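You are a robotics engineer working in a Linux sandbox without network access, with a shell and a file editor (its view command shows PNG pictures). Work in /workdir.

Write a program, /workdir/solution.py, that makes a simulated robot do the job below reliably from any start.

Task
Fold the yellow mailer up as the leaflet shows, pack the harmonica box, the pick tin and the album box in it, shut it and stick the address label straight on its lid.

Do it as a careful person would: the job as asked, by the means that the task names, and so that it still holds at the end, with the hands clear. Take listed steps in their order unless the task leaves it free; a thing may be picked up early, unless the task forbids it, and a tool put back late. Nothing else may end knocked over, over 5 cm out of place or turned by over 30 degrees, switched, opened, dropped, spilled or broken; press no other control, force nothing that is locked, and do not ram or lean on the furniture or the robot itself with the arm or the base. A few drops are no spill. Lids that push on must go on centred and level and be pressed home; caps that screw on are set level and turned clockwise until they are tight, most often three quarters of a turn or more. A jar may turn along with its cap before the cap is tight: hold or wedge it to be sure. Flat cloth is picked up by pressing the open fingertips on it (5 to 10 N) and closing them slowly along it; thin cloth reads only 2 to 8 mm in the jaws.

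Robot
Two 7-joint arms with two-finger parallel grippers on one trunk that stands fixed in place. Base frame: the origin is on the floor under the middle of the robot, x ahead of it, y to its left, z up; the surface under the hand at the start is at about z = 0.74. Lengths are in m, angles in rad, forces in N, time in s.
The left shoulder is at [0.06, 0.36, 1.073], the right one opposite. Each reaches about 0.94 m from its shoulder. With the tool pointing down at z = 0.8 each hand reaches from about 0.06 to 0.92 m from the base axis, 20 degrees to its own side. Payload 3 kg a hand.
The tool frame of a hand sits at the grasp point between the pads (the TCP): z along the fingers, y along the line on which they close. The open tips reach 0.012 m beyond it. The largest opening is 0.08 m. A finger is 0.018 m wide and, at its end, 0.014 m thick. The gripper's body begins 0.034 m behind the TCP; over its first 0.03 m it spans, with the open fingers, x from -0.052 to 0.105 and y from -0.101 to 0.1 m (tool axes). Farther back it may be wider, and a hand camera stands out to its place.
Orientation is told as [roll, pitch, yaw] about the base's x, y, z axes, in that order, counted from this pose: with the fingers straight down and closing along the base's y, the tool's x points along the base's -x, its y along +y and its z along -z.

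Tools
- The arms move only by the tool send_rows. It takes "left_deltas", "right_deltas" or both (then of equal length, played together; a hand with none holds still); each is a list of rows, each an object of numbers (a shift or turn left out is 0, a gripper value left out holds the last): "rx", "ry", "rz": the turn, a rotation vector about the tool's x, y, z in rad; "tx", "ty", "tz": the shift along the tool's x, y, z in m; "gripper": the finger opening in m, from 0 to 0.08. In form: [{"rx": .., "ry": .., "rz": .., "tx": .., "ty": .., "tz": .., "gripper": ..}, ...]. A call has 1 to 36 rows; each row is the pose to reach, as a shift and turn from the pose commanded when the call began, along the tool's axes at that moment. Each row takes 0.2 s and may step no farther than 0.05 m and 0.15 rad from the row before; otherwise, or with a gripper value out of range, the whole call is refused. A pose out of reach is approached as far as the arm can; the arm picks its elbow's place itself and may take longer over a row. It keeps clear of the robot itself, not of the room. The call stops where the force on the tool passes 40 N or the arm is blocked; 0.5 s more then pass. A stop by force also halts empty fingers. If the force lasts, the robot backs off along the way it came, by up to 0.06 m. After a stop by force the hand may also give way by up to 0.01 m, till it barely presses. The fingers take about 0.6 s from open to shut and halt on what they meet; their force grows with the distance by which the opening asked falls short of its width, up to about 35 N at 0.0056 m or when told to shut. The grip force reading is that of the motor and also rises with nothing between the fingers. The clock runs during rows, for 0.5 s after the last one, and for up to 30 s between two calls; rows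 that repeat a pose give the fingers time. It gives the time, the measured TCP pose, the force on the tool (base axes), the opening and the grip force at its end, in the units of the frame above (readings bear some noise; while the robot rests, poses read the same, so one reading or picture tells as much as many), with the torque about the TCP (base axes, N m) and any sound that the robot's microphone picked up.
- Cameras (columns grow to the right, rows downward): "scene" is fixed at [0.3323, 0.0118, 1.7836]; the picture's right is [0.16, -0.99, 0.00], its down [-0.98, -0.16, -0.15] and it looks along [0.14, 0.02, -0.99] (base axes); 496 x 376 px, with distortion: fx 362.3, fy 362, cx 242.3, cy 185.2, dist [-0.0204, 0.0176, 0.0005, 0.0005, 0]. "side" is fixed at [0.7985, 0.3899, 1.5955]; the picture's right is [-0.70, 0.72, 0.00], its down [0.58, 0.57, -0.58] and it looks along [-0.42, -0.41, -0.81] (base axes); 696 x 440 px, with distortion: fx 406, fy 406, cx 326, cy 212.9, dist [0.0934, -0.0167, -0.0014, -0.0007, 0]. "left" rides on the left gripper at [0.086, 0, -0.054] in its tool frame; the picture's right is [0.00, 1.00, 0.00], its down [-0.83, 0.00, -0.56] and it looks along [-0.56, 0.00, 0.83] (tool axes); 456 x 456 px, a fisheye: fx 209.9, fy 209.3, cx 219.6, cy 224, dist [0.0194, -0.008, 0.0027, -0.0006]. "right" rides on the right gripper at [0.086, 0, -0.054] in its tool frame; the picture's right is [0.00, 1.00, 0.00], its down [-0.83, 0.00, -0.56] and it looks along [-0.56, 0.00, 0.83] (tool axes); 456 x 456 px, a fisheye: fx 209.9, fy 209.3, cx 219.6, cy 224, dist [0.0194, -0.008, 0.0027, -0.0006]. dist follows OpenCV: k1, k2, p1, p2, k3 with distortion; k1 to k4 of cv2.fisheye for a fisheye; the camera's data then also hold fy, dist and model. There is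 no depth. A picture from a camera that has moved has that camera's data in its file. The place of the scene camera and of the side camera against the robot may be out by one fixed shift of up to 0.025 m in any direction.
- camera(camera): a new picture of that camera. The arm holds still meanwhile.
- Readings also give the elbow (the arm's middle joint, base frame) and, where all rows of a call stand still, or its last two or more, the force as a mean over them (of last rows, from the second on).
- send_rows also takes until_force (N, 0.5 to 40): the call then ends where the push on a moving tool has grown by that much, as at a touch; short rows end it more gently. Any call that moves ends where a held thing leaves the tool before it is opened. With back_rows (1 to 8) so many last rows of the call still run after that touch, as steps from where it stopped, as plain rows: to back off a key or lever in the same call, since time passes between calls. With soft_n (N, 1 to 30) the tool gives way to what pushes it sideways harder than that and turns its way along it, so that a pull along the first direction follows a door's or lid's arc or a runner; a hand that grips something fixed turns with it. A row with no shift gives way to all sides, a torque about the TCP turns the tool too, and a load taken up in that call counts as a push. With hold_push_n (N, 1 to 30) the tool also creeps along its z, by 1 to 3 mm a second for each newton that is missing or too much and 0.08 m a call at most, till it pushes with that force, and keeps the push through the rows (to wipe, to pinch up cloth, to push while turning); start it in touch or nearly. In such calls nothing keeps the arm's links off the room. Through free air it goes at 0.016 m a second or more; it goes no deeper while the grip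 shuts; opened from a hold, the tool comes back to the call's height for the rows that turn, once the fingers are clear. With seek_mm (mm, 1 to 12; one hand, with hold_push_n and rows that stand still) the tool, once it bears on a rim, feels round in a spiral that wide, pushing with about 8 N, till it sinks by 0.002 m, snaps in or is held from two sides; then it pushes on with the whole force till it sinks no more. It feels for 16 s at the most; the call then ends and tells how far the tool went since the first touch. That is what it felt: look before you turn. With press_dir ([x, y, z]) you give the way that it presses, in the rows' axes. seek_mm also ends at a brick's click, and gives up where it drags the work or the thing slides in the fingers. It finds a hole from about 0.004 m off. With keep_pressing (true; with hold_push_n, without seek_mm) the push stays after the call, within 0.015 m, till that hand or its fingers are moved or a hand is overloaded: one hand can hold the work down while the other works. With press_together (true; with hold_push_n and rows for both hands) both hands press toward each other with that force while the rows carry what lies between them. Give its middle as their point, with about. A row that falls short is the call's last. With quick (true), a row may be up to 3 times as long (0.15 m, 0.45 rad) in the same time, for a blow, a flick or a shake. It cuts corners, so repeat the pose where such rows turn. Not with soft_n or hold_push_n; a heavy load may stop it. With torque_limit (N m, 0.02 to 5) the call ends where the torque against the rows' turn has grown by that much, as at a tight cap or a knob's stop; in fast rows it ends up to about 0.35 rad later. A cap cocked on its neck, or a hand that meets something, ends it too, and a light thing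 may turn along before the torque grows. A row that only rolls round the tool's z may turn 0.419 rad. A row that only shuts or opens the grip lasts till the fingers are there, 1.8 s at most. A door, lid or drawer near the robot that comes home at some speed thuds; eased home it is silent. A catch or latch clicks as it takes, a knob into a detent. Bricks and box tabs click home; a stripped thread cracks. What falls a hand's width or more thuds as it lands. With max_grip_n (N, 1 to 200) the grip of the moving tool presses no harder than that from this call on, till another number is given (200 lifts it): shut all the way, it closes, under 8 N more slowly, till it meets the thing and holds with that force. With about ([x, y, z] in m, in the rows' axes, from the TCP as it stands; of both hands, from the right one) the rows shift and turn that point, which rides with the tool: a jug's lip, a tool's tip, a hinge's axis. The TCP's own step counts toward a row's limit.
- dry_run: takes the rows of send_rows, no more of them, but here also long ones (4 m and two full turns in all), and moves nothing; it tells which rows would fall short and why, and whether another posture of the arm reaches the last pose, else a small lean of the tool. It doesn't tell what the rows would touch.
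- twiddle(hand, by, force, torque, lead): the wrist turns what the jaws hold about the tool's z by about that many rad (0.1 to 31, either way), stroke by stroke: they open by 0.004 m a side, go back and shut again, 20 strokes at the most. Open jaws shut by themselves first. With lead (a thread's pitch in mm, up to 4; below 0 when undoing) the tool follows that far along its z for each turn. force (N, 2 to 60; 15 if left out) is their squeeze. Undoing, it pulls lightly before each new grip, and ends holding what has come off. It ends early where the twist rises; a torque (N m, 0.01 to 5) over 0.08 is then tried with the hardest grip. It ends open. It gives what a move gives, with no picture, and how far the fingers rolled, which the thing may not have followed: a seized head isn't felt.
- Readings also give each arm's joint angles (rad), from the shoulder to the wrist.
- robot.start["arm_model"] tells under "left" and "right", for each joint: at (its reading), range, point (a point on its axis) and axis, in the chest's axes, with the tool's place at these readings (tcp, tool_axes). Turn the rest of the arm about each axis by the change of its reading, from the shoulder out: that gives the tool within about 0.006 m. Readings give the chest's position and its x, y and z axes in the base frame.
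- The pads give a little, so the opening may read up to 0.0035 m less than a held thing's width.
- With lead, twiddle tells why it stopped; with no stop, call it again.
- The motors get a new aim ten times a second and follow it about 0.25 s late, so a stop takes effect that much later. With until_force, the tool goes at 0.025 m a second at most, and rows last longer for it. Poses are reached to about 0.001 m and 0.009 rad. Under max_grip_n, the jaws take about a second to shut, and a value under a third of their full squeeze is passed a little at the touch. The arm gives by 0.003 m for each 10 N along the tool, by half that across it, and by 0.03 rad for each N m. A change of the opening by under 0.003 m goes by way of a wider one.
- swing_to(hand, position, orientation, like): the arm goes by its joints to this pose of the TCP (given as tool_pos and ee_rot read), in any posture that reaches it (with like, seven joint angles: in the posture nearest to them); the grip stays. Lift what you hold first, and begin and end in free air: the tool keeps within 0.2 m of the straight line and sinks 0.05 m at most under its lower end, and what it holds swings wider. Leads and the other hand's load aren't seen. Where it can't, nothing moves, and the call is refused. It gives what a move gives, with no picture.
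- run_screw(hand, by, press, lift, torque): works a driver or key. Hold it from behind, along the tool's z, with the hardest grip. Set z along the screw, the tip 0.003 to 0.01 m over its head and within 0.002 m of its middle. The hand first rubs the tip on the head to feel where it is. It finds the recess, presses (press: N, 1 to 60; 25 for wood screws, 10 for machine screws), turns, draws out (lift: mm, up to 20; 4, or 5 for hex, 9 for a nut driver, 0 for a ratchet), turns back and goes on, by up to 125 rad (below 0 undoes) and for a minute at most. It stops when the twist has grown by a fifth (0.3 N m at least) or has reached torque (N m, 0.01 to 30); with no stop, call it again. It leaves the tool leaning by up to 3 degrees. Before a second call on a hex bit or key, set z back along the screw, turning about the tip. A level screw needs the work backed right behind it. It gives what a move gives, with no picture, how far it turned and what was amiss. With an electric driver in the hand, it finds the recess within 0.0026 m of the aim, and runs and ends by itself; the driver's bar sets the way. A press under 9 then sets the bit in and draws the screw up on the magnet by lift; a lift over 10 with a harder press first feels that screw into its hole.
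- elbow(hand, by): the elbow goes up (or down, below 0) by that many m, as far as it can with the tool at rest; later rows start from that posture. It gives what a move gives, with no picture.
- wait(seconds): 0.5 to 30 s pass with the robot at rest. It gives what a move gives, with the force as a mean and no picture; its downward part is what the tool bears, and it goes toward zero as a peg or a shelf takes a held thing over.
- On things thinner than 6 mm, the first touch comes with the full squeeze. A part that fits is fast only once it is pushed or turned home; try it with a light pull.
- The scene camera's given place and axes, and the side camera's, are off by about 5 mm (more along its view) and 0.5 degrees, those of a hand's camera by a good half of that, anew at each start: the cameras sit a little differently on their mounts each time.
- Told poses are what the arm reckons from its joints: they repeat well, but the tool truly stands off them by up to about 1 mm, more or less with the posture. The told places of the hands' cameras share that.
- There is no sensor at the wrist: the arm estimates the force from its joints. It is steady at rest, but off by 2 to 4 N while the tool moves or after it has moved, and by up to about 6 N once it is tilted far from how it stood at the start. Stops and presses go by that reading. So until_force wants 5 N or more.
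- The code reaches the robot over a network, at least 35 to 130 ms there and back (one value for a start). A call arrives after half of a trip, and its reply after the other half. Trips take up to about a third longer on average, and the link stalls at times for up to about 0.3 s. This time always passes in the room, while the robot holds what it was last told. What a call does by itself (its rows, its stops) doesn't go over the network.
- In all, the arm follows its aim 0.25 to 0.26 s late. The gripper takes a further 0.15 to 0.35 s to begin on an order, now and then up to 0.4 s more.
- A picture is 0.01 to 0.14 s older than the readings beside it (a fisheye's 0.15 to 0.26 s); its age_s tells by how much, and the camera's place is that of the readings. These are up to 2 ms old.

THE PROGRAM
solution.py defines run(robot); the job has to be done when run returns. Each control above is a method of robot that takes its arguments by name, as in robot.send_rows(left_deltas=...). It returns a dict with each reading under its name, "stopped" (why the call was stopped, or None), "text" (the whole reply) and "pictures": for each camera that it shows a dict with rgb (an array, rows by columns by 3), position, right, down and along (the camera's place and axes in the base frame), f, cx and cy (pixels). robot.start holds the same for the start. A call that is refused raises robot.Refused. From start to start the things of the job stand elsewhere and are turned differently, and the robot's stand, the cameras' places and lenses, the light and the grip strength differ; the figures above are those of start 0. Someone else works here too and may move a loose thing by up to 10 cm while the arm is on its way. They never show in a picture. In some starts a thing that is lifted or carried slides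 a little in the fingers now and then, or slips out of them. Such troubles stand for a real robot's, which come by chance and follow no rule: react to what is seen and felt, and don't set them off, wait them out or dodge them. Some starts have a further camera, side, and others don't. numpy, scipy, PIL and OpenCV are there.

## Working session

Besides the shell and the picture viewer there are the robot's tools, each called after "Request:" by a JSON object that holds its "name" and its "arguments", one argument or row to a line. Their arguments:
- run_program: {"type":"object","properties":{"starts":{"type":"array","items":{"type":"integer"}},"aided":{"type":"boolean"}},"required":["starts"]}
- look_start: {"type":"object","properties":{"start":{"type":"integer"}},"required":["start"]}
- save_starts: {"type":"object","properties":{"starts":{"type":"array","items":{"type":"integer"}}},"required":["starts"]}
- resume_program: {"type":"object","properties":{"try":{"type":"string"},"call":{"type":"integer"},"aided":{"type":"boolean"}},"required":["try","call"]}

Start 0 reads:
time_s: 0.0
left_tool_pos: [0.4835, 0.1903, 1.024]
left_ee_rot: [0.0, 0.0, 0.0]
left_ft_force: [0.0, 0.0, 0.0]
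left_torque: [0.0, 0.0, 0.0]
left_gripper_width: 0.0801
left_grip_force: 0.2
left_joint angles: [0.258, -0.215, 0.12, 2.438, 0.033, 0.918, 0.356]
left_elbow: [0.07, 0.347, 1.399]
right_tool_pos: [0.5326, -0.2803, 1.0758]
right_ee_rot: [0.0, 0.0, 0.0]
right_ft_force: [0.0, 0.0, 0.0]
right_torque: [0.0, 0.0, 0.0]
right_gripper_width: 0.0801
right_grip_force: 0.0
right_joint angles: [0.082, -0.208, 0.08, 2.29, 0.019, 1.058, 0.152]
right_elbow: [0.0749, -0.3521, 1.399]
chest position: [0.0002, -0.0001, 1.0729]
chest axes: [[1.0, 0.0, 0.0], [0.0, 1.0, 0.0], [0.0, 0.0, 1.0]]
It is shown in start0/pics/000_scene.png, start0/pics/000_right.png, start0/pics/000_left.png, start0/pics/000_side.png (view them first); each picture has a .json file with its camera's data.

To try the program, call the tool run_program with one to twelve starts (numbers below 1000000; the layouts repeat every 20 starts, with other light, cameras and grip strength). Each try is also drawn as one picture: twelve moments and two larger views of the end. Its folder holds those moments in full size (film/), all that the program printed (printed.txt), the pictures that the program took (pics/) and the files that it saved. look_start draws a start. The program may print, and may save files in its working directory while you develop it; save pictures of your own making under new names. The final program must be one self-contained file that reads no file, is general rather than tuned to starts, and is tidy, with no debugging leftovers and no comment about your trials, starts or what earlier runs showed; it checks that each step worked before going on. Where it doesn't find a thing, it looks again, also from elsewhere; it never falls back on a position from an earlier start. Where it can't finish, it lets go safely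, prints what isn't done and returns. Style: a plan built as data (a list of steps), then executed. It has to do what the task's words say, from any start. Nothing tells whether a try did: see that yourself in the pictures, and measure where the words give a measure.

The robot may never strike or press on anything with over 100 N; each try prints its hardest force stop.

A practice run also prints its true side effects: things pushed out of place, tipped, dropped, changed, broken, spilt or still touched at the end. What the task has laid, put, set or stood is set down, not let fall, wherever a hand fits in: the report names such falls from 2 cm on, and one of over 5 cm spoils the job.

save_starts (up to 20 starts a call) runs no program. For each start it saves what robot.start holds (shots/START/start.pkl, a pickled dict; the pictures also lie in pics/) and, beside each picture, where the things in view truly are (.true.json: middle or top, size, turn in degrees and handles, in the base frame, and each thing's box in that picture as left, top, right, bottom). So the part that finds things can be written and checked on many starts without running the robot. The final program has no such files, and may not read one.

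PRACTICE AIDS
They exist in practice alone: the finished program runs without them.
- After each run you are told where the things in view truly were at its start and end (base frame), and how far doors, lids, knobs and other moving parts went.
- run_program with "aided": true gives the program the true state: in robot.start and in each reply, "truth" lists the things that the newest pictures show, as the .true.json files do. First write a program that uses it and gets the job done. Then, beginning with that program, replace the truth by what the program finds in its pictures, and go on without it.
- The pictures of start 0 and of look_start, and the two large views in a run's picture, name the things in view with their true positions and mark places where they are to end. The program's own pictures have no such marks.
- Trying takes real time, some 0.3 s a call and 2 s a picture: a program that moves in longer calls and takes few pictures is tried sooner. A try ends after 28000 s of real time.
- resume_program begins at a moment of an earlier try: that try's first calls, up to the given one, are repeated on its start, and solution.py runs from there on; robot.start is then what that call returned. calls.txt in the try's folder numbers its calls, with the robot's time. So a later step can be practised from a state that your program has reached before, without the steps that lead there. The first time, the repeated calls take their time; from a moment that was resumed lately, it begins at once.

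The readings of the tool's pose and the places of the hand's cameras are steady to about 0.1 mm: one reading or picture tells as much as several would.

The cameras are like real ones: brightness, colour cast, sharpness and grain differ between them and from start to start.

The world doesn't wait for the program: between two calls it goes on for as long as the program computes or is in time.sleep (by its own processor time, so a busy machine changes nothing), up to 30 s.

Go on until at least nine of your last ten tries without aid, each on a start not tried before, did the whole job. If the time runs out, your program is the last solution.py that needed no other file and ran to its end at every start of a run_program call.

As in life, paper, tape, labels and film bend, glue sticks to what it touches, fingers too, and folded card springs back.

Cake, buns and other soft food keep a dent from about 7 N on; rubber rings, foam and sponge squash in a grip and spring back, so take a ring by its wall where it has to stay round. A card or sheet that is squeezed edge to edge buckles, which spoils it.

```bash
cd /workdir; ls -laR . | head -50; for f in start0/pics/*.json; do echo $f; cat $f; echo; done; nproc; free -g; python3 -V
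```

```text
.:
total 16
drwxr-xr-x  4 agent agent 4096 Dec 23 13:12 .
drwxr-xr-x 22 root  root  4096 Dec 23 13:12 ..
drwxr-xr-x  2 agent agent 4096 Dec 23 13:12 pics
drwxr-xr-x  3 agent agent 4096 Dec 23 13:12 start0

./pics:
total 8
drwxr-xr-x 2 agent agent 4096 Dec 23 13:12 .
drwxr-xr-x 4 agent agent 4096 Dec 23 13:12 ..

./start0:
total 12
drwxr-xr-x 3 agent agent 4096 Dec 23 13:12 .
drwxr-xr-x 4 agent agent 4096 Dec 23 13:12 ..
drwxr-xr-x 2 agent agent 4096 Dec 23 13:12 pics

./start0/pics:
total 1364
drwxr-xr-x 2 agent agent   4096 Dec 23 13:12 .
drwxr-xr-x 3 agent agent   4096 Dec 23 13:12 ..
-rw-r--r-- 1 agent agent    268 Jan  1  1970 000_left.json
-rw-r--r-- 1 agent agent 310067 Jan  1  1970 000_left.png
-rw-r--r-- 1 agent agent    268 Jan  1  1970 000_right.json
-rw-r--r-- 1 agent agent 296538 Jan  1  1970 000_right.png
-rw-r--r-- 1 agent agent    276 Jan  1  1970 000_scene.json
-rw-r--r-- 1 agent agent 304015 Jan  1  1970 000_scene.png
-rw-r--r-- 1 agent agent    275 Jan  1  1970 000_side.json
-rw-r--r-- 1 agent agent 453840 Jan  1  1970 000_side.png
start0/pics/000_left.json
{"position": [0.3972, 0.1905, 1.0787], "right": [0.0, 1.0, -0.0011], "down": [0.8268, 0.0007, 0.5626], "along": [0.5626, -0.0008, -0.8268], "f": 209.9, "cx": 219.6, "cy": 224.0, "fy": 209.3, "dist": [0.0194, -0.008, 0.0027, -0.0006], "model": "fisheye", "age_s": 0.19}
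start0/pics/000_right.json
{"position": [0.446, -0.2803, 1.1301], "right": [-0.0, 1.0, -0.0002], "down": [0.826, 0.0002, 0.5637], "along": [0.5637, -0.0002, -0.826], "f": 209.9, "cx": 219.6, "cy": 224.0, "fy": 209.3, "dist": [0.0194, -0.008, 0.0027, -0.0006], "model": "fisheye", "age_s": 0.186}
start0/pics/000_scene.json
{"position": [0.3323, 0.0118, 1.7836], "right": [0.1601, -0.9871, 0.0], "down": [-0.9764, -0.1583, -0.1466], "along": [0.1447, 0.0235, -0.9892], "f": 362.3, "cx": 242.3, "cy": 185.2, "fy": 362.0, "dist": [-0.0204, 0.0176, 0.0005, 0.0005, 0], "model": "radial", "age_s": 0.017}
start0/pics/000_side.json
{"position": [0.7985, 0.3899, 1.5955], "right": [-0.6963, 0.7178, 0.0], "down": [0.5835, 0.566, -0.5823], "along": [-0.418, -0.4054, -0.813], "f": 406.0, "cx": 326.0, "cy": 212.9, "fy": 406.0, "dist": [0.0934, -0.0167, -0.0014, -0.0007, 0], "model": "radial", "age_s": 0.046}
2
               total        used        free      shared  buff/cache   available
Mem:               3           0           3           0           0           3
Swap:              0           0           0
Python 3.13.15
```

View /workdir/start0/pics/000_scene.png

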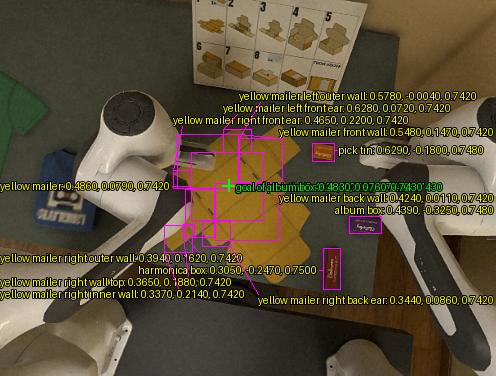

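View /workdir/start0/pics/000_right.png

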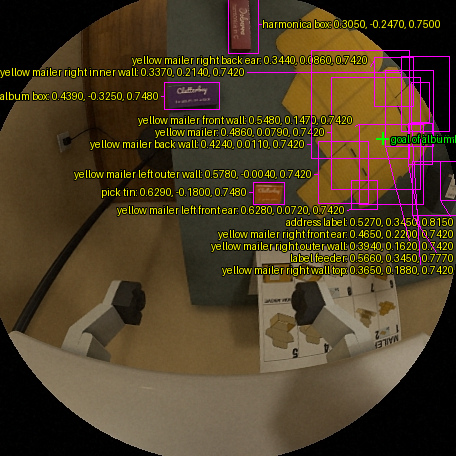

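View /workdir/start0/pics/000_left.png

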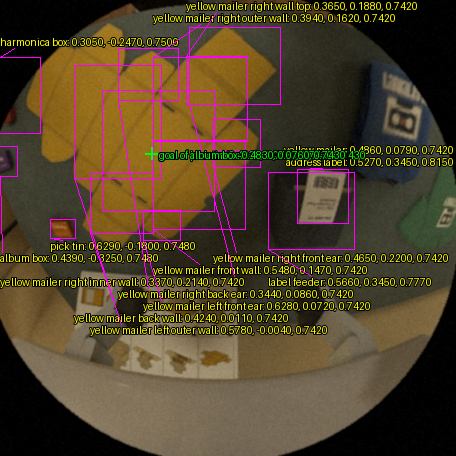

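View /workdir/start0/pics/000_side.png

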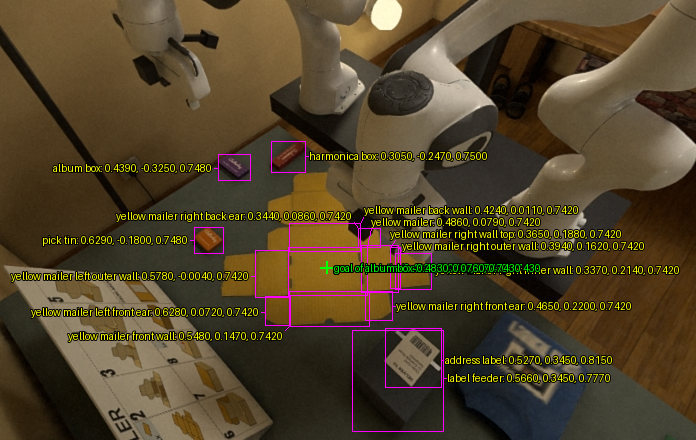

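Request:
{"name": "save_starts", "arguments": {
  "starts": [0,1,2,3,4,5,6,7,8,9,10,11,12,13,14,15,16,17,18,19]
}}

```text
shots/0: start.pkl, pics/000_scene.true.json, pics/000_right.true.json, pics/000_left.true.json, pics/000_side.true.json
shots/1: start.pkl, pics/000_scene.true.json, pics/000_right.true.json, pics/000_left.true.json, pics/000_side.true.json
shots/2: start.pkl, pics/000_scene.true.json, pics/000_right.true.json, pics/000_left.true.json, pics/000_side.true.json
shots/3: start.pkl, pics/000_scene.true.json, pics/000_right.true.json, pics/000_left.true.json, pics/000_side.true.json
shots/4: start.pkl, pics/000_scene.true.json, pics/000_right.true.json, pics/000_left.true.json, pics/000_side.true.json
shots/5: start.pkl, pics/000_scene.true.json, pics/000_right.true.json, pics/000_left.true.json, pics/000_side.true.json
shots/6: start.pkl, pics/000_scene.true.json, pics/000_right.true.json, pics/000_left.true.json, pics/000_side.true.json
shots/7: start.pkl, pics/000_scene.true.json, pics/000_right.true.json, pics/000_left.true.json, pics/000_side.true.json
shots/8: start.pkl, pics/000_scene.true.json, pics/000_right.true.json, pics/000_left.true.json, pics/000_side.true.json
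shots/9: start.pkl, pics/000_scene.true.json, pics/000_right.true.json, pics/000_left.true.json, pics/000_side.true.json
shots/10: start.pkl, pics/000_scene.true.json, pics/000_right.true.json, pics/000_left.true.json, pics/000_side.true.json
shots/11: start.pkl, pics/000_scene.true.json, pics/000_right.true.json, pics/000_left.true.json, pics/000_side.true.json
shots/12: start.pkl, pics/000_scene.true.json, pics/000_right.true.json, pics/000_left.true.json, pics/000_side.true.json
shots/13: start.pkl, pics/000_scene.true.json, pics/000_right.true.json, pics/000_left.true.json, pics/000_side.true.json
shots/14: start.pkl, pics/000_scene.true.json, pics/000_right.true.json, pics/000_left.true.json, pics/000_side.true.json
shots/15: start.pkl, pics/000_scene.true.json, pics/000_right.true.json, pics/000_left.true.json, pics/000_side.true.json
shots/16: start.pkl, pics/000_scene.true.json, pics/000_right.true.json, pics/000_left.true.json, pics/000_side.true.json
shots/17: start.pkl, pics/000_scene.true.json, pics/000_right.true.json, pics/000_left.true.json, pics/000_side.true.json
shots/18: start.pkl, pics/000_scene.true.json, pics/000_right.true.json, pics/000_left.true.json, pics/000_side.true.json
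shots/19: start.pkl, pics/000_scene.true.json, pics/000_right.true.json, pics/000_left.true.json, pics/000_side.true.json
```

```bash
cd /workdir; ls shots/0 shots/0/pics; cat shots/0/pics/000_side.true.json; echo; python3 -c "
import pickle
d=pickle.load(open('shots/0/start.pkl','rb'))
for k,v in d.items():
    if k!='pictures': print(k,v)
print({k:list(v.keys()) for k,v in d['pictures'].items()})
"; pip list 2>/dev/null
```

```text
shots/0:
pics
start.pkl

shots/0/pics:
000_left.json
000_left.png
000_left.true.json
000_right.json
000_right.png
000_right.true.json
000_scene.json
000_scene.png
000_scene.true.json
000_side.json
000_side.png
000_side.true.json
{"time_s": 0.0, "things": [{"name": "yellow mailer", "centre": [0.486, 0.079, 0.742], "size": [0.176, 0.113, 0.003], "yaw": 138.0, "tilt": 0, "foot_top_z": [0.74, 0.743], "box": [288, 247, 367, 295]}, {"name": "harmonica box", "centre": [0.305, -0.247, 0.75], "size": [0.106, 0.032, 0.02], "yaw": 3.0, "tilt": 0, "foot_top_z": [0.74, 0.76], "box": [271, 141, 305, 172]}, {"name": "yellow mailer inside", "top": [0.483, 0.076, 0.743], "size": [0.132, 0.086], "yaw": 138.0}, {"name": "pick tin", "centre": [0.629, -0.18, 0.748], "size": [0.058, 0.044, 0.016], "yaw": 91.0, "tilt": 0, "foot_top_z": [0.74, 0.756], "box": [194, 227, 223, 253]}, {"name": "album box", "centre": [0.439, -0.325, 0.748], "size": [0.085, 0.04, 0.016], "yaw": 93.0, "tilt": 0, "foot_top_z": [0.74, 0.756], "box": [218, 154, 250, 180]}, {"name": "address label", "centre": [0.527, 0.345, 0.815], "size": [0.062, 0.088, 0.0], "yaw": -90.0, "tilt": 0, "foot_top_z": [0.814, 0.816], "box": [385, 328, 441, 387]}, {"name": "yellow mailer right front ear", "centre": [0.465, 0.22, 0.742], "handles": [[0.448, 0.23, 0.742]], "moves": "turns", "axis": [0.67, 0.74, 0.0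], "pivot": [0.485, 0.205, 0.742], "now": -0.0, "shut_open": [90.0, 0.0], "box": [365, 291, 392, 320]}, {"name": "yellow mailer front wall", "centre": [0.548, 0.147, 0.742], "moves": "turns", "axis": [0.74, -0.67, 0.0], "pivot": [0.524, 0.121, 0.742], "now": -0.0, "shut_open": [90.0, 0.0], "box": [289, 291, 369, 326]}, {"name": "yellow mailer right outer wall", "centre": [0.394, 0.162, 0.742], "moves": "turns", "axis": [0.67, 0.74, 0.0], "pivot": [0.421, 0.138, 0.742], "now": 0.0, "shut_open": [90.0, 0.0], "box": [361, 245, 398, 292]}, {"name": "label feeder", "centre": [0.566, 0.345, 0.777], "size": [0.12, 0.118, 0.075], "yaw": -90.0, "tilt": 0, "foot_top_z": [0.74, 0.815], "box": [352, 330, 443, 431]}, {"name": "yellow mailer right wall top", "centre": [0.365, 0.188, 0.742], "moves": "turns", "axis": [0.67, 0.74, 0.0], "pivot": [0.368, 0.186, 0.742], "now": -0.0, "shut_open": [90.0, 0.0], "box": [390, 247, 400, 288]}, {"name": "yellow mailer right inner wall", "centre": [0.337, 0.214, 0.742], "handles": [[0.317, 0.232, 0.742]], "moves": "turns", "axis": [0.67, 0.74, 0.0], "pivot": [0.363, 0.191, 0.742], "now": -0.0, "shut_open": [90.0, 0.0], "box": [395, 253, 431, 289]}, {"name": "yellow mailer right back ear", "centre": [0.344, 0.086, 0.742], "handles": [[0.332, 0.102, 0.742]], "moves": "turns", "axis": [0.67, 0.74, 0.0], "pivot": [0.361, 0.067, 0.742], "now": -0.0, "shut_open": [90.0, 0.0], "box": [358, 228, 380, 247]}, {"name": "yellow mailer left front ear", "centre": [0.628, 0.072, 0.742], "handles": [[0.64, 0.056, 0.742]], "moves": "turns", "axis": [-0.67, -0.74, 0.0], "pivot": [0.611, 0.091, 0.742], "now": -0.0, "shut_open": [90.0, 0.0], "box": [265, 296, 290, 325]}, {"name": "yellow mailer back wall", "centre": [0.424, 0.011, 0.742], "moves": "turns", "axis": [-0.74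, 0.67, 0.0], "pivot": [0.448, 0.037, 0.742], "now": -0.0, "shut_open": [90.0, 0.0], "box": [289, 223, 360, 251]}, {"name": "yellow mailer left outer wall", "centre": [0.578, -0.004, 0.742], "moves": "turns", "axis": [-0.67, -0.74, 0.0], "pivot": [0.551, 0.02, 0.742], "now": 0.0, "shut_open": [90.0, 0.0], "box": [255, 250, 288, 297]}]}
stopped None
text time_s: 0.0
left_tool_pos: [0.4835, 0.1903, 1.024]
left_ee_rot: [0.0, 0.0, 0.0]
left_ft_force: [0.0, 0.0, 0.0]
left_torque: [0.0, 0.0, 0.0]
left_gripper_width: 0.0801
left_grip_force: 0.2
left_joint angles: [0.258, -0.215, 0.12, 2.438, 0.033, 0.918, 0.356]
left_elbow: [0.07, 0.347, 1.399]
right_tool_pos: [0.5326, -0.2803, 1.0758]
right_ee_rot: [0.0, 0.0, 0.0]
right_ft_force: [0.0, 0.0, 0.0]
right_torque: [0.0, 0.0, 0.0]
right_gripper_width: 0.0801
right_grip_force: 0.0
right_joint angles: [0.082, -0.208, 0.08, 2.29, 0.019, 1.058, 0.152]
right_elbow: [0.0749, -0.3521, 1.399]
chest position: [0.0002, -0.0001, 1.0729]
chest axes: [[1.0, 0.0, 0.0], [0.0, 1.0, 0.0], [0.0, 0.0, 1.0]]
time_s 0.0
left_tool_pos [0.4835, 0.1903, 1.024]
left_ee_rot [0.0, 0.0, 0.0]
left_ft_force [0.0, 0.0, 0.0]
left_torque [0.0, 0.0, 0.0]
left_gripper_width 0.0801
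left_grip_force 0.2
left_joint angles [0.258, -0.215, 0.12, 2.438, 0.033, 0.918, 0.356]
left_elbow [0.07, 0.347, 1.399]
right_tool_pos [0.5326, -0.2803, 1.0758]
right_ee_rot [0.0, 0.0, 0.0]
right_ft_force [0.0, 0.0, 0.0]
right_torque [0.0, 0.0, 0.0]
right_gripper_width 0.0801
right_grip_force 0.0
right_joint angles [0.082, -0.208, 0.08, 2.29, 0.019, 1.058, 0.152]
right_elbow [0.0749, -0.3521, 1.399]
chest position [0.0002, -0.0001, 1.0729]
chest axes [[1.0, 0.0, 0.0], [0.0, 1.0, 0.0], [0.0, 0.0, 1.0]]
arm_model {'left': {'at': [0.25796, -0.2152, 0.12113, 2.43857, 0.03281, 0.91769, 0.3557], 'range': [[-2.86234, 2.86234], [-1.72788, 1.72788], [-2.86234, 2.86234], [0.10472, 3.03687], [-2.86234, 2.86234], [-0.57596, 3.12414], [-3.64774, 2.07694]], 'point': [[0.06, 0.36, 0.0], [0.06, 0.36, 0.0], [-0.0053, 0.3772, 0.3087], [0.0696, 0.3472, 0.3262], [0.4013, 0.2208, 0.1581], [0.4013, 0.2208, 0.1581], [0.4837, 0.1901, 0.051]], 'axis': [[0.0, 0.0, -1.0], [0.255, 0.9669, 0.0], [0.2065, -0.0545, -0.9769], [0.3673, 0.9298, 0.0258], [-0.7439, 0.277, 0.6082], [0.3488, 0.9372, -0.0002], [0.0008, -0.0001, 1.0]], 'slides': [False, False, False, False, False, False, False], 'tcp': [0.4836, 0.1901, -0.049], 'tool_axes': [[-1.0, 0.0006, 0.0008], [0.0006, 1.0, 0.0001], [-0.0008, 0.0001, -1.0]]}, 'right': {'at': [0.08238, -0.207, 0.08081, 2.28952, 0.01955, 1.05784, 0.15219], 'range': [[-2.86234, 2.86234], [-1.72788, 1.72788], [-2.86234, 2.86234], [0.10472, 3.03687], [-2.86234, 2.86234], [-0.57596, 3.12414], [-3.64774, 2.07694]], 'point': [[0.06, -0.36, 0.0], [0.06, -0.36, 0.0], [-0.0047, -0.3653, 0.3093], [0.0749, -0.3521, 0.3262], [0.4455, -0.2937, 0.2098], [0.4455, -0.2937, 0.2098], [0.5326, -0.2803, 0.1029]], 'axis': [[0.0, 0.0, 1.0], [-0.0823, 0.9966, 0.0], [-0.2048, -0.0169, 0.9787], [-0.1607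, 0.9869, -0.0166], [0.8616, 0.1321, -0.4902], [-0.1513, 0.9885, 0.0004], [0.0005, 0.0005, -1.0]], 'slides': [False, False, False, False, False, False, False], 'tcp': [0.5326, -0.2803, 0.0029], 'tool_axes': [[-1.0, 0.0004, -0.0005], [0.0004, 1.0, 0.0005], [0.0005, 0.0005, -1.0]]}}
{'scene': ['position', 'right', 'down', 'along', 'f', 'cx', 'cy', 'fy', 'dist', 'model', 'age_s', 'rgb'], 'right': ['position', 'right', 'down', 'along', 'f', 'cx', 'cy', 'fy', 'dist', 'model', 'age_s', 'rgb'], 'left': ['position', 'right', 'down', 'along', 'f', 'cx', 'cy', 'fy', 'dist', 'model', 'age_s', 'rgb'], 'side': ['position', 'right', 'down', 'along', 'f', 'cx', 'cy', 'fy', 'dist', 'model', 'age_s', 'rgb']}
```

```bash
cd /workdir; cat > tools_truth.py <<'E'
import json,glob,pickle
def truth(s):
    T={}
    for f in glob.glob(f'/workdir/shots/{s}/pics/*.true.json'):
        for t in json.load(open(f))['things']:
            T[t['name']]=t
    return T
def start(s): return pickle.load(open(f'/workdir/shots/{s}/start.pkl','rb'))
E
python3 -c "
from tools_truth import *
for s in range(20):
    T=truth(s); d=start(s)
    print(s, d['left_tool_pos'], d['right_tool_pos'], d['chest position'], list(d['pictures']), d['pictures']['scene']['position'],d['pictures']['scene']['rgb'].shape,d['pictures']['left']['rgb'].shape, d['pictures']['left']['f'], d['pictures']['left']['model'])
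    for n,t in T.items():
        if 'moves' not in t: print('   ',n,t.get('centre',t.get('top')),t['size'],t['yaw'],t.get('foot_top_z'))
"
python3 -c "
from tools_truth import *
for n,t in truth(0).items(): print(t)
"; python3 -c "import mujoco" ; python3 -c "import cv2, scipy, numpy; print(cv2.__version__, scipy.__version__, numpy.__version__)"; python3 -c "import matplotlib"
```

```text
0 [0.4835, 0.1903, 1.024] [0.5326, -0.2803, 1.0758] [0.0002, -0.0001, 1.0729] ['scene', 'right', 'left', 'side'] [0.3323 0.0118 1.7836] (376, 496, 3) (456, 456, 3) 209.9 fisheye
    yellow mailer [0.486, 0.079, 0.742] [0.176, 0.113, 0.003] 138.0 [0.74, 0.743]
    harmonica box [0.305, -0.247, 0.75] [0.106, 0.032, 0.02] 3.0 [0.74, 0.76]
    yellow mailer inside [0.483, 0.076, 0.743] [0.132, 0.086] 138.0 None
    pick tin [0.629, -0.18, 0.748] [0.058, 0.044, 0.016] 91.0 [0.74, 0.756]
    album box [0.439, -0.325, 0.748] [0.085, 0.04, 0.016] 93.0 [0.74, 0.756]
    address label [0.527, 0.345, 0.815] [0.062, 0.088, 0.0] -90.0 [0.814, 0.816]
    label feeder [0.566, 0.345, 0.777] [0.12, 0.118, 0.075] -90.0 [0.74, 0.815]
1 [0.5156, 0.137, 1.0814] [0.5322, -0.2039, 1.0075] [-0.0, -0.0001, 1.073] ['scene', 'right', 'left', 'side'] [ 0.4122 -0.1197  1.7683] (376, 496, 3) (456, 456, 3) 209.9 fisheye
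    yellow mailer [0.459, 0.009, 0.742] [0.176, 0.113, 0.003] -38.0 [0.74, 0.743]
    harmonica box [0.386, -0.168, 0.75] [0.106, 0.032, 0.02] -25.0 [0.74, 0.76]
    yellow mailer inside [0.461, 0.012, 0.743] [0.132, 0.086] -38.0 None
    pick tin [0.546, -0.204, 0.748] [0.058, 0.044, 0.016] -79.0 [0.74, 0.756]
    album box [0.712, -0.227, 0.748] [0.085, 0.04, 0.016] 42.0 [0.74, 0.756]
    address label [0.636, 0.344, 0.815] [0.062, 0.088, 0.0] -70.0 [0.814, 0.816]
2 [0.4851, 0.0012, 1.0799] [0.5119, -0.393, 1.0512] [0.0001, 0.0001, 1.0729] ['scene', 'right', 'left', 'side'] [ 0.0276 -0.7123  1.4017] (376, 496, 3) (456, 456, 3) 209.9 fisheye
    yellow mailer [0.391, -0.049, 0.742] [0.176, 0.113, 0.003] -60.0 [0.74, 0.743]
    harmonica box [0.348, -0.404, 0.75] [0.106, 0.032, 0.02] 33.0 [0.74, 0.76]
    yellow mailer inside [0.394, -0.047, 0.743] [0.132, 0.086] -60.0 None
    pick tin [0.615, -0.41, 0.748] [0.058, 0.044, 0.016] -127.0 [0.74, 0.756]
    album box [0.47, -0.348, 0.748] [0.085, 0.04, 0.016] 33.0 [0.74, 0.756]
    address label [0.542, 0.223, 0.815] [0.062, 0.088, 0.0] -87.0 [0.814, 0.816]
3 [0.5584, 0.1709, 1.0232] [0.4463, -0.2751, 0.9929] [0.0, -0.0, 1.0732] ['scene', 'right', 'left', 'side'] [ 0.3846 -0.2551  1.6864] (376, 496, 3) (456, 456, 3) 209.9 fisheye
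    yellow mailer [0.516, -0.026, 0.742] [0.176, 0.113, 0.003] -126.0 [0.74, 0.743]
    harmonica box [0.535, -0.255, 0.75] [0.106, 0.032, 0.02] -48.0 [0.74, 0.76]
    yellow mailer inside [0.519, -0.028, 0.743] [0.132, 0.086] -126.0 None
    pick tin [0.701, -0.116, 0.751] [0.058, 0.044, 0.016] -154.0 [0.743, 0.759]
    album box [0.653, -0.228, 0.751] [0.085, 0.04, 0.016] 143.0 [0.743, 0.759]
    address label [0.692, 0.309, 0.815] [0.062, 0.088, 0.0] -102.0 [0.814, 0.816]
    label feeder [0.731, 0.301, 0.777] [0.12, 0.118, 0.075] -102.0 [0.74, 0.815]
4 [0.5738, 0.1432, 1.0597] [0.4757, -0.3512, 1.0469] [0.0, 0.0002, 1.073] ['scene', 'right', 'left', 'side'] [ 0.2013 -0.0211  2.0991] (376, 496, 3) (456, 456, 3) 209.9 fisheye
    yellow mailer [0.411, -0.015, 0.742] [0.176, 0.113, 0.003] -78.0 [0.74, 0.743]
    harmonica box [0.45, -0.306, 0.75] [0.106, 0.032, 0.02] -100.0 [0.74, 0.76]
    yellow mailer inside [0.415, -0.015, 0.743] [0.132, 0.086] -78.0 None
    pick tin [0.27, -0.259, 0.748] [0.058, 0.044, 0.016] -56.0 [0.74, 0.756]
    album box [0.363, -0.315, 0.748] [0.085, 0.04, 0.016] 69.0 [0.74, 0.756]
    address label [0.587, 0.274, 0.815] [0.062, 0.088, 0.0] -105.0 [0.814, 0.816]
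    label feeder [0.624, 0.264, 0.777] [0.12, 0.118, 0.075] -105.0 [0.74, 0.815]
5 [0.6497, 0.1998, 1.0272] [0.4606, -0.3227, 0.9878] [-0.0002, 0.0001, 1.073] ['scene', 'right', 'left', 'side'] [ 0.3769 -0.2398  1.6944] (376, 496, 3) (456, 456, 3) 209.9 fisheye
    yellow mailer [0.469, -0.06, 0.741] [0.176, 0.113, 0.003] -79.0 [0.74, 0.743]
    harmonica box [0.501, -0.264, 0.753] [0.106, 0.032, 0.02] -2.0 [0.743, 0.763]
    yellow mailer inside [0.473, -0.059, 0.743] [0.132, 0.086] -79.0 None
    pick tin [0.604, -0.207, 0.748] [0.058, 0.044, 0.016] -173.0 [0.74, 0.756]
    album box [0.703, -0.24, 0.748] [0.085, 0.04, 0.016] -152.0 [0.74, 0.756]
    address label [0.684, 0.32, 0.815] [0.062, 0.088, 0.0] -66.0 [0.814, 0.816]
    label feeder [0.719, 0.336, 0.777] [0.12, 0.118, 0.075] -66.0 [0.74, 0.815]
    leaflet [0.92, 0.105, 0.873] [0.42, 0.193, 0.265] -91.0 [0.74, 1.005]
6 [0.5285, 0.1253, 0.9906] [0.473, -0.2421, 1.0554] [0.0002, -0.0001, 1.073] ['scene', 'right', 'left', 'side'] [ 0.2448 -0.1685  2.0734] (376, 496, 3) (456, 456, 3) 209.9 fisheye
    yellow mailer [0.372, 0.004, 0.742] [0.176, 0.113, 0.003] -77.0 [0.74, 0.743]
    harmonica box [0.613, -0.15, 0.75] [0.106, 0.032, 0.02] 16.0 [0.74, 0.76]
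    yellow mailer inside [0.376, 0.004, 0.743] [0.132, 0.086] -77.0 None
    pick tin [0.328, -0.285, 0.748] [0.058, 0.044, 0.016] -117.0 [0.74, 0.756]
    album box [0.627, -0.249, 0.748] [0.085, 0.04, 0.016] -71.0 [0.74, 0.756]
    address label [0.598, 0.3, 0.815] [0.062, 0.088, 0.0] -66.0 [0.814, 0.816]
    label feeder [0.634, 0.316, 0.777] [0.12, 0.118, 0.075] -66.0 [0.74, 0.815]
7 [0.6629, 0.1468, 0.9892] [0.5011, -0.294, 1.0295] [0.0001, -0.0001, 1.0731] ['scene', 'right', 'left', 'side'] [ 0.3644 -0.0374  1.769 ] (376, 496, 3) (456, 456, 3) 209.9 fisheye
    yellow mailer [0.49, -0.028, 0.742] [0.176, 0.113, 0.003] -89.0 [0.74, 0.743]
    harmonica box [0.5, -0.288, 0.752] [0.106, 0.032, 0.02] -164.0 [0.74, 0.763]
    yellow mailer inside [0.494, -0.028, 0.743] [0.132, 0.086] -89.0 None
    pick tin [0.346, -0.234, 0.748] [0.058, 0.044, 0.016] 135.0 [0.74, 0.756]
    album box [0.612, -0.252, 0.748] [0.085, 0.04, 0.016] 78.0 [0.74, 0.756]
    address label [0.595, 0.294, 0.815] [0.062, 0.088, 0.0] -113.0 [0.814, 0.816]
    label feeder [0.631, 0.279, 0.777] [0.12, 0.118, 0.075] -113.0 [0.74, 0.815]
    leaflet [0.897, 0.099, 0.873] [0.42, 0.193, 0.265] -80.0 [0.74, 1.005]
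8 [0.5799, 0.1624, 1.0762] [0.4784, -0.2084, 1.0641] [0.0002, -0.0001, 1.073] ['scene', 'right', 'left', 'side'] [ 2.3320e-01 -8.0000e-04  1.7489e+00] (376, 496, 3) (456, 456, 3) 209.9 fisheye
    yellow mailer [0.405, 0.011, 0.741] [0.176, 0.113, 0.003] -77.0 [0.74, 0.743]
    harmonica box [0.384, -0.247, 0.75] [0.106, 0.032, 0.02] 91.0 [0.74, 0.76]
    yellow mailer inside [0.409, 0.012, 0.743] [0.132, 0.086] -77.0 None
    pick tin [0.498, -0.278, 0.748] [0.058, 0.044, 0.016] -19.0 [0.74, 0.756]
    album box [0.676, -0.143, 0.748] [0.085, 0.04, 0.016] 86.0 [0.74, 0.756]
    address label [0.644, 0.381, 0.815] [0.062, 0.088, 0.0] -63.0 [0.814, 0.816]
9 [0.5255, 0.2592, 1.0133] [0.5781, -0.1811, 0.9831] [0.0, 0.0001, 1.0729] ['scene', 'right', 'left', 'side'] [ 0.2501 -0.121   1.7521] (376, 496, 3) (456, 456, 3) 209.9 fisheye
    yellow mailer [0.471, 0.091, 0.742] [0.176, 0.113, 0.003] -97.0 [0.74, 0.743]
    harmonica box [0.318, -0.183, 0.75] [0.106, 0.032, 0.02] 88.0 [0.74, 0.76]
    yellow mailer inside [0.475, 0.09, 0.743] [0.132, 0.086] -97.0 None
    pick tin [0.459, -0.188, 0.748] [0.058, 0.044, 0.016] -125.0 [0.74, 0.756]
    album box [0.38, -0.203, 0.748] [0.085, 0.04, 0.016] -91.0 [0.74, 0.756]
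    address label [0.638, 0.314, 0.815] [0.062, 0.088, 0.0] -70.0 [0.814, 0.816]
    label feeder [0.674, 0.327, 0.777] [0.12, 0.118, 0.075] -70.0 [0.74, 0.815]
10 [0.4836, 0.0411, 1.027] [0.4802, -0.4671, 1.0812] [-0.0, -0.0, 1.073] ['scene', 'right', 'left', 'side'] [ 0.4264 -0.1345  1.8011] (376, 496, 3) (456, 456, 3) 209.9 fisheye
    yellow mailer [0.495, -0.134, 0.742] [0.176, 0.113, 0.003] 50.0 [0.74, 0.743]
    harmonica box [0.56, -0.349, 0.75] [0.106, 0.032, 0.02] 170.0 [0.74, 0.76]
    yellow mailer inside [0.492, -0.131, 0.743] [0.132, 0.086] 50.0 None
    pick tin [0.741, -0.255, 0.748] [0.058, 0.044, 0.016] 37.0 [0.74, 0.756]
    album box [0.708, -0.463, 0.748] [0.085, 0.04, 0.016] -13.0 [0.74, 0.756]
    address label [0.674, 0.129, 0.815] [0.062, 0.088, 0.0] -82.0 [0.814, 0.816]
    label feeder [0.712, 0.134, 0.777] [0.12, 0.118, 0.075] -82.0 [0.74, 0.815]
11 [0.5481, 0.1178, 1.0533] [0.5441, -0.4361, 1.0667] [0.0001, -0.0, 1.0731] ['scene', 'right', 'left', 'side'] [0.1893 0.0053 2.0791] (376, 496, 3) (456, 456, 3) 209.9 fisheye
    yellow mailer [0.405, -0.075, 0.742] [0.176, 0.113, 0.003] -74.0 [0.74, 0.743]
    harmonica box [0.44, -0.34, 0.752] [0.106, 0.032, 0.02] -53.0 [0.74, 0.764]
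    yellow mailer inside [0.409, -0.074, 0.743] [0.132, 0.086] -74.0 None
    pick tin [0.581, -0.326, 0.748] [0.058, 0.044, 0.016] -7.0 [0.74, 0.756]
    album box [0.683, -0.221, 0.748] [0.085, 0.04, 0.016] -171.0 [0.74, 0.756]
    address label [0.661, 0.32, 0.815] [0.062, 0.088, 0.0] -103.0 [0.814, 0.816]
    label feeder [0.699, 0.311, 0.777] [0.12, 0.118, 0.075] -103.0 [0.74, 0.815]
12 [0.5918, 0.1933, 1.0739] [0.4659, -0.2462, 1.0122] [-0.0, 0.0, 1.0728] ['scene', 'right', 'left', 'side'] [0.0832 0.0041 1.7602] (376, 496, 3) (456, 456, 3) 209.9 fisheye
    yellow mailer [0.378, 0.045, 0.741] [0.176, 0.113, 0.003] -81.0 [0.74, 0.743]
    harmonica box [0.28, -0.198, 0.75] [0.106, 0.032, 0.02] 88.0 [0.74, 0.76]
    yellow mailer inside [0.382, 0.046, 0.743] [0.132, 0.086] -81.0 None
    pick tin [0.373, -0.245, 0.748] [0.058, 0.044, 0.016] -75.0 [0.74, 0.756]
    album box [0.607, -0.138, 0.748] [0.085, 0.04, 0.016] 108.0 [0.74, 0.756]
    address label [0.604, 0.349, 0.815] [0.062, 0.088, 0.0] -102.0 [0.814, 0.816]
    label feeder [0.642, 0.341, 0.777] [0.12, 0.118, 0.075] -102.0 [0.74, 0.815]
13 [0.554, 0.1212, 1.0367] [0.4288, -0.2907, 1.0829] [0.0, 0.0, 1.073] ['scene', 'right', 'left', 'side'] [0.0716 0.1065 2.0587] (376, 496, 3) (456, 456, 3) 209.9 fisheye
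    yellow mailer [0.495, -0.075, 0.742] [0.176, 0.113, 0.003] 21.0 [0.74, 0.743]
    harmonica box [0.377, -0.292, 0.75] [0.106, 0.032, 0.02] 28.0 [0.74, 0.76]
    yellow mailer inside [0.494, -0.071, 0.743] [0.132, 0.086] 21.0 None
    pick tin [0.587, -0.252, 0.748] [0.058, 0.044, 0.016] 121.0 [0.74, 0.756]
    album box [0.699, -0.215, 0.748] [0.085, 0.04, 0.016] 92.0 [0.74, 0.756]
    address label [0.659, 0.28, 0.815] [0.062, 0.088, 0.0] -91.0 [0.814, 0.816]
    label feeder [0.698, 0.28, 0.777] [0.12, 0.118, 0.075] -91.0 [0.74, 0.815]
14 [0.5912, 0.2368, 1.0133] [0.5367, -0.28, 1.0812] [0.0, 0.0, 1.073] ['scene', 'right', 'left', 'side'] [ 0.3792 -0.0439  1.7646] (376, 496, 3) (456, 456, 3) 209.9 fisheye
    yellow mailer [0.559, 0.024, 0.742] [0.176, 0.113, 0.003] 20.0 [0.74, 0.743]
    harmonica box [0.431, -0.228, 0.75] [0.106, 0.032, 0.02] -3.0 [0.74, 0.76]
    yellow mailer inside [0.558, 0.028, 0.743] [0.132, 0.086] 20.0 None
    pick tin [0.763, -0.146, 0.748] [0.058, 0.044, 0.016] -1.0 [0.74, 0.756]
    album box [0.612, -0.251, 0.748] [0.085, 0.04, 0.016] 49.0 [0.74, 0.756]
    address label [0.699, 0.291, 0.815] [0.062, 0.088, 0.0] -79.0 [0.814, 0.816]
    label feeder [0.738, 0.298, 0.777] [0.12, 0.118, 0.075] -79.0 [0.74, 0.815]
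15 [0.5066, 0.1505, 1.0681] [0.4496, -0.2546, 1.0465] [-0.0, 0.0001, 1.0732] ['scene', 'right', 'left', 'side'] [ 0.444  -0.0762  1.7736] (376, 496, 3) (456, 456, 3) 209.9 fisheye
    yellow mailer [0.398, -0.008, 0.741] [0.176, 0.113, 0.003] -107.0 [0.74, 0.743]
    harmonica box [0.515, -0.247, 0.75] [0.106, 0.032, 0.02] 14.0 [0.74, 0.76]
    yellow mailer inside [0.401, -0.009, 0.743] [0.132, 0.086] -107.0 None
    pick tin [0.359, -0.203, 0.751] [0.058, 0.044, 0.016] 179.0 [0.743, 0.759]
    album box [0.643, -0.247, 0.748] [0.085, 0.04, 0.016] -13.0 [0.74, 0.756]
    address label [0.693, 0.288, 0.815] [0.062, 0.088, 0.0] -81.0 [0.814, 0.816]
16 [0.6464, 0.2001, 1.0467] [0.5709, -0.3323, 1.0059] [0.0002, -0.0, 1.0731] ['scene', 'right', 'left', 'side'] [ 0.1772 -0.0957  1.6854] (376, 496, 3) (456, 456, 3) 209.9 fisheye
    yellow mailer [0.414, 0.011, 0.741] [0.176, 0.113, 0.003] -85.0 [0.74, 0.743]
    harmonica box [0.434, -0.235, 0.752] [0.106, 0.032, 0.02] 177.0 [0.74, 0.764]
    yellow mailer inside [0.418, 0.012, 0.743] [0.132, 0.086] -85.0 None
    pick tin [0.651, -0.257, 0.748] [0.058, 0.044, 0.016] -10.0 [0.74, 0.756]
    album box [0.572, -0.18, 0.748] [0.085, 0.04, 0.016] -75.0 [0.74, 0.756]
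    address label [0.672, 0.337, 0.815] [0.062, 0.088, 0.0] -64.0 [0.814, 0.816]
    label feeder [0.707, 0.354, 0.777] [0.12, 0.118, 0.075] -64.0 [0.74, 0.815]
17 [0.6596, 0.1958, 1.0766] [0.4634, -0.2429, 0.993] [-0.0001, -0.0, 1.0731] ['scene', 'right', 'left', 'side'] [0.3577 0.0371 1.7386] (376, 496, 3) (456, 456, 3) 209.9 fisheye
    yellow mailer [0.448, 0.053, 0.741] [0.176, 0.113, 0.003] -112.0 [0.74, 0.743]
    harmonica box [0.428, -0.271, 0.75] [0.106, 0.032, 0.02] -15.0 [0.74, 0.76]
    yellow mailer inside [0.452, 0.052, 0.743] [0.132, 0.086] -112.0 None
    pick tin [0.285, -0.248, 0.748] [0.058, 0.044, 0.016] 53.0 [0.74, 0.756]
    album box [0.563, -0.213, 0.748] [0.085, 0.04, 0.016] 16.0 [0.74, 0.756]
    address label [0.601, 0.265, 0.815] [0.062, 0.088, 0.0] -59.0 [0.814, 0.816]
    label feeder [0.634, 0.285, 0.777] [0.12, 0.118, 0.075] -59.0 [0.74, 0.815]
18 [0.5959, 0.2772, 1.0602] [0.5776, -0.207, 1.0075] [0.0001, 0.0002, 1.073] ['scene', 'right', 'left', 'side'] [0.2594 0.1109 1.8062] (376, 496, 3) (456, 456, 3) 209.9 fisheye
    yellow mailer [0.526, 0.064, 0.742] [0.176, 0.113, 0.003] 17.0 [0.74, 0.743]
    harmonica box [0.321, -0.216, 0.75] [0.106, 0.032, 0.02] 88.0 [0.74, 0.76]
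    yellow mailer inside [0.525, 0.068, 0.743] [0.132, 0.086] 17.0 None
    pick tin [0.579, -0.152, 0.748] [0.058, 0.044, 0.016] -101.0 [0.74, 0.756]
    album box [0.706, -0.223, 0.748] [0.085, 0.04, 0.016] 113.0 [0.74, 0.756]
    address label [0.577, 0.395, 0.815] [0.062, 0.088, 0.0] -90.0 [0.814, 0.816]
    label feeder [0.616, 0.395, 0.777] [0.12, 0.118, 0.075] -90.0 [0.74, 0.815]
19 [0.4805, 0.067, 0.9814] [0.4571, -0.2956, 1.0529] [-0.0001, 0.0, 1.0731] ['scene', 'right', 'left', 'side'] [ 0.0888 -0.0463  1.7587] (376, 496, 3) (456, 456, 3) 209.9 fisheye
    yellow mailer [0.48, -0.084, 0.742] [0.176, 0.113, 0.003] 9.0 [0.74, 0.743]
    harmonica box [0.302, -0.297, 0.75] [0.106, 0.032, 0.02] 80.0 [0.74, 0.76]
    yellow mailer inside [0.479, -0.08, 0.743] [0.132, 0.086] 9.0 None
    pick tin [0.48, -0.298, 0.748] [0.058, 0.044, 0.016] -98.0 [0.74, 0.756]
    album box [0.603, -0.323, 0.748] [0.085, 0.04, 0.016] -30.0 [0.74, 0.756]
    address label [0.527, 0.345, 0.815] [0.062, 0.088, 0.0] -90.0 [0.814, 0.816]
{'name': 'yellow mailer', 'centre': [0.486, 0.079, 0.742], 'size': [0.176, 0.113, 0.003], 'yaw': 138.0, 'tilt': 0, 'foot_top_z': [0.74, 0.743], 'box': [102, 90, 214, 211]}
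{'name': 'harmonica box', 'centre': [0.305, -0.247, 0.75], 'size': [0.106, 0.032, 0.02], 'yaw': 3.0, 'tilt': 0, 'foot_top_z': [0.74, 0.76], 'box': [-11, 57, 40, 133]}
{'name': 'yellow mailer inside', 'top': [0.483, 0.076, 0.743], 'size': [0.132, 0.086], 'yaw': 138.0}
{'name': 'pick tin', 'centre': [0.629, -0.18, 0.748], 'size': [0.058, 0.044, 0.016], 'yaw': 91.0, 'tilt': 0, 'foot_top_z': [0.74, 0.756], 'box': [50, 219, 75, 238]}
{'name': 'album box', 'centre': [0.439, -0.325, 0.748], 'size': [0.085, 0.04, 0.016], 'yaw': 93.0, 'tilt': 0, 'foot_top_z': [0.74, 0.756], 'box': [-13, 146, 17, 176]}
{'name': 'address label', 'centre': [0.527, 0.345, 0.815], 'size': [0.062, 0.088, 0.0], 'yaw': -90.0, 'tilt': 0, 'foot_top_z': [0.814, 0.816], 'box': [297, 169, 348, 223]}
{'name': 'yellow mailer right front ear', 'centre': [0.465, 0.22, 0.742], 'handles': [[0.448, 0.23, 0.742]], 'moves': 'turns', 'axis': [0.67, 0.74, 0.0], 'pivot': [0.485, 0.205, 0.742], 'now': -0.0, 'shut_open': [90.0, 0.0], 'box': [213, 119, 260, 167]}
{'name': 'yellow mailer front wall', 'centre': [0.548, 0.147, 0.742], 'moves': 'turns', 'axis': [0.74, -0.67, 0.0], 'pivot': [0.524, 0.121, 0.742], 'now': -0.0, 'shut_open': [90.0, 0.0], 'box': [153, 140, 245, 229]}
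{'name': 'yellow mailer right outer wall', 'centre': [0.394, 0.162, 0.742], 'moves': 'turns', 'axis': [0.67, 0.74, 0.0], 'pivot': [0.421, 0.138, 0.742], 'now': 0.0, 'shut_open': [90.0, 0.0], 'box': [153, 57, 247, 141]}
{'name': 'label feeder', 'centre': [0.566, 0.345, 0.777], 'size': [0.12, 0.118, 0.075], 'yaw': -90.0, 'tilt': 0, 'foot_top_z': [0.74, 0.815], 'box': [268, 172, 354, 249]}
{'name': 'yellow mailer right wall top', 'centre': [0.365, 0.188, 0.742], 'moves': 'turns', 'axis': [0.67, 0.74, 0.0], 'pivot': [0.368, 0.186, 0.742], 'now': -0.0, 'shut_open': [90.0, 0.0], 'box': [186, 56, 247, 104]}
{'name': 'yellow mailer right inner wall', 'centre': [0.337, 0.214, 0.742], 'handles': [[0.317, 0.232, 0.742]], 'moves': 'turns', 'axis': [0.67, 0.74, 0.0], 'pivot': [0.363, 0.191, 0.742], 'now': -0.0, 'shut_open': [90.0, 0.0], 'box': [189, 27, 280, 104]}
{'name': 'yellow mailer right back ear', 'centre': [0.344, 0.086, 0.742], 'handles': [[0.332, 0.102, 0.742]], 'moves': 'turns', 'axis': [0.67, 0.74, 0.0], 'pivot': [0.361, 0.067, 0.742], 'now': -0.0, 'shut_open': [90.0, 0.0], 'box': [118, 48, 178, 100]}
{'name': 'yellow mailer left front ear', 'centre': [0.628, 0.072, 0.742], 'handles': [[0.64, 0.056, 0.742]], 'moves': 'turns', 'axis': [-0.67, -0.74, 0.0], 'pivot': [0.611, 0.091, 0.742], 'now': -0.0, 'shut_open': [90.0, 0.0], 'box': [143, 210, 180, 240]}
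{'name': 'yellow mailer back wall', 'centre': [0.424, 0.011, 0.742], 'moves': 'turns', 'axis': [-0.74, 0.67, 0.0], 'pivot': [0.448, 0.037, 0.742], 'now': -0.0, 'shut_open': [90.0, 0.0], 'box': [74, 65, 161, 178]}
{'name': 'yellow mailer left outer wall', 'centre': [0.578, -0.004, 0.742], 'moves': 'turns', 'axis': [-0.67, -0.74, 0.0], 'pivot': [0.551, 0.02, 0.742], 'now': 0.0, 'shut_open': [90.0, 0.0], 'box': [90, 173, 153, 233]}
4.12.0 1.16.1 2.3.5Traceback (most recent call last):
  File "<string>", line 1, in <module>
    import matplotlib
ModuleNotFoundError: No module named 'matplotlib'
```

```bash
cd /workdir; mkdir -p v; python3 -c "
from tools_truth import *
import cv2, numpy as np
for k in range(2):
  ims=[cv2.resize(start(s)['pictures']['scene']['rgb'],(496,376)) for s in range(k*10,k*10+10)]
  ims+= [ims[0]*0]*2
  M=np.vstack([np.hstack(ims[i*4:i*4+4]) for i in range(3)])
  cv2.imwrite(f'v/scenes{k}.png',M[:,:,::-1])
"
```

```text
(no output)
```

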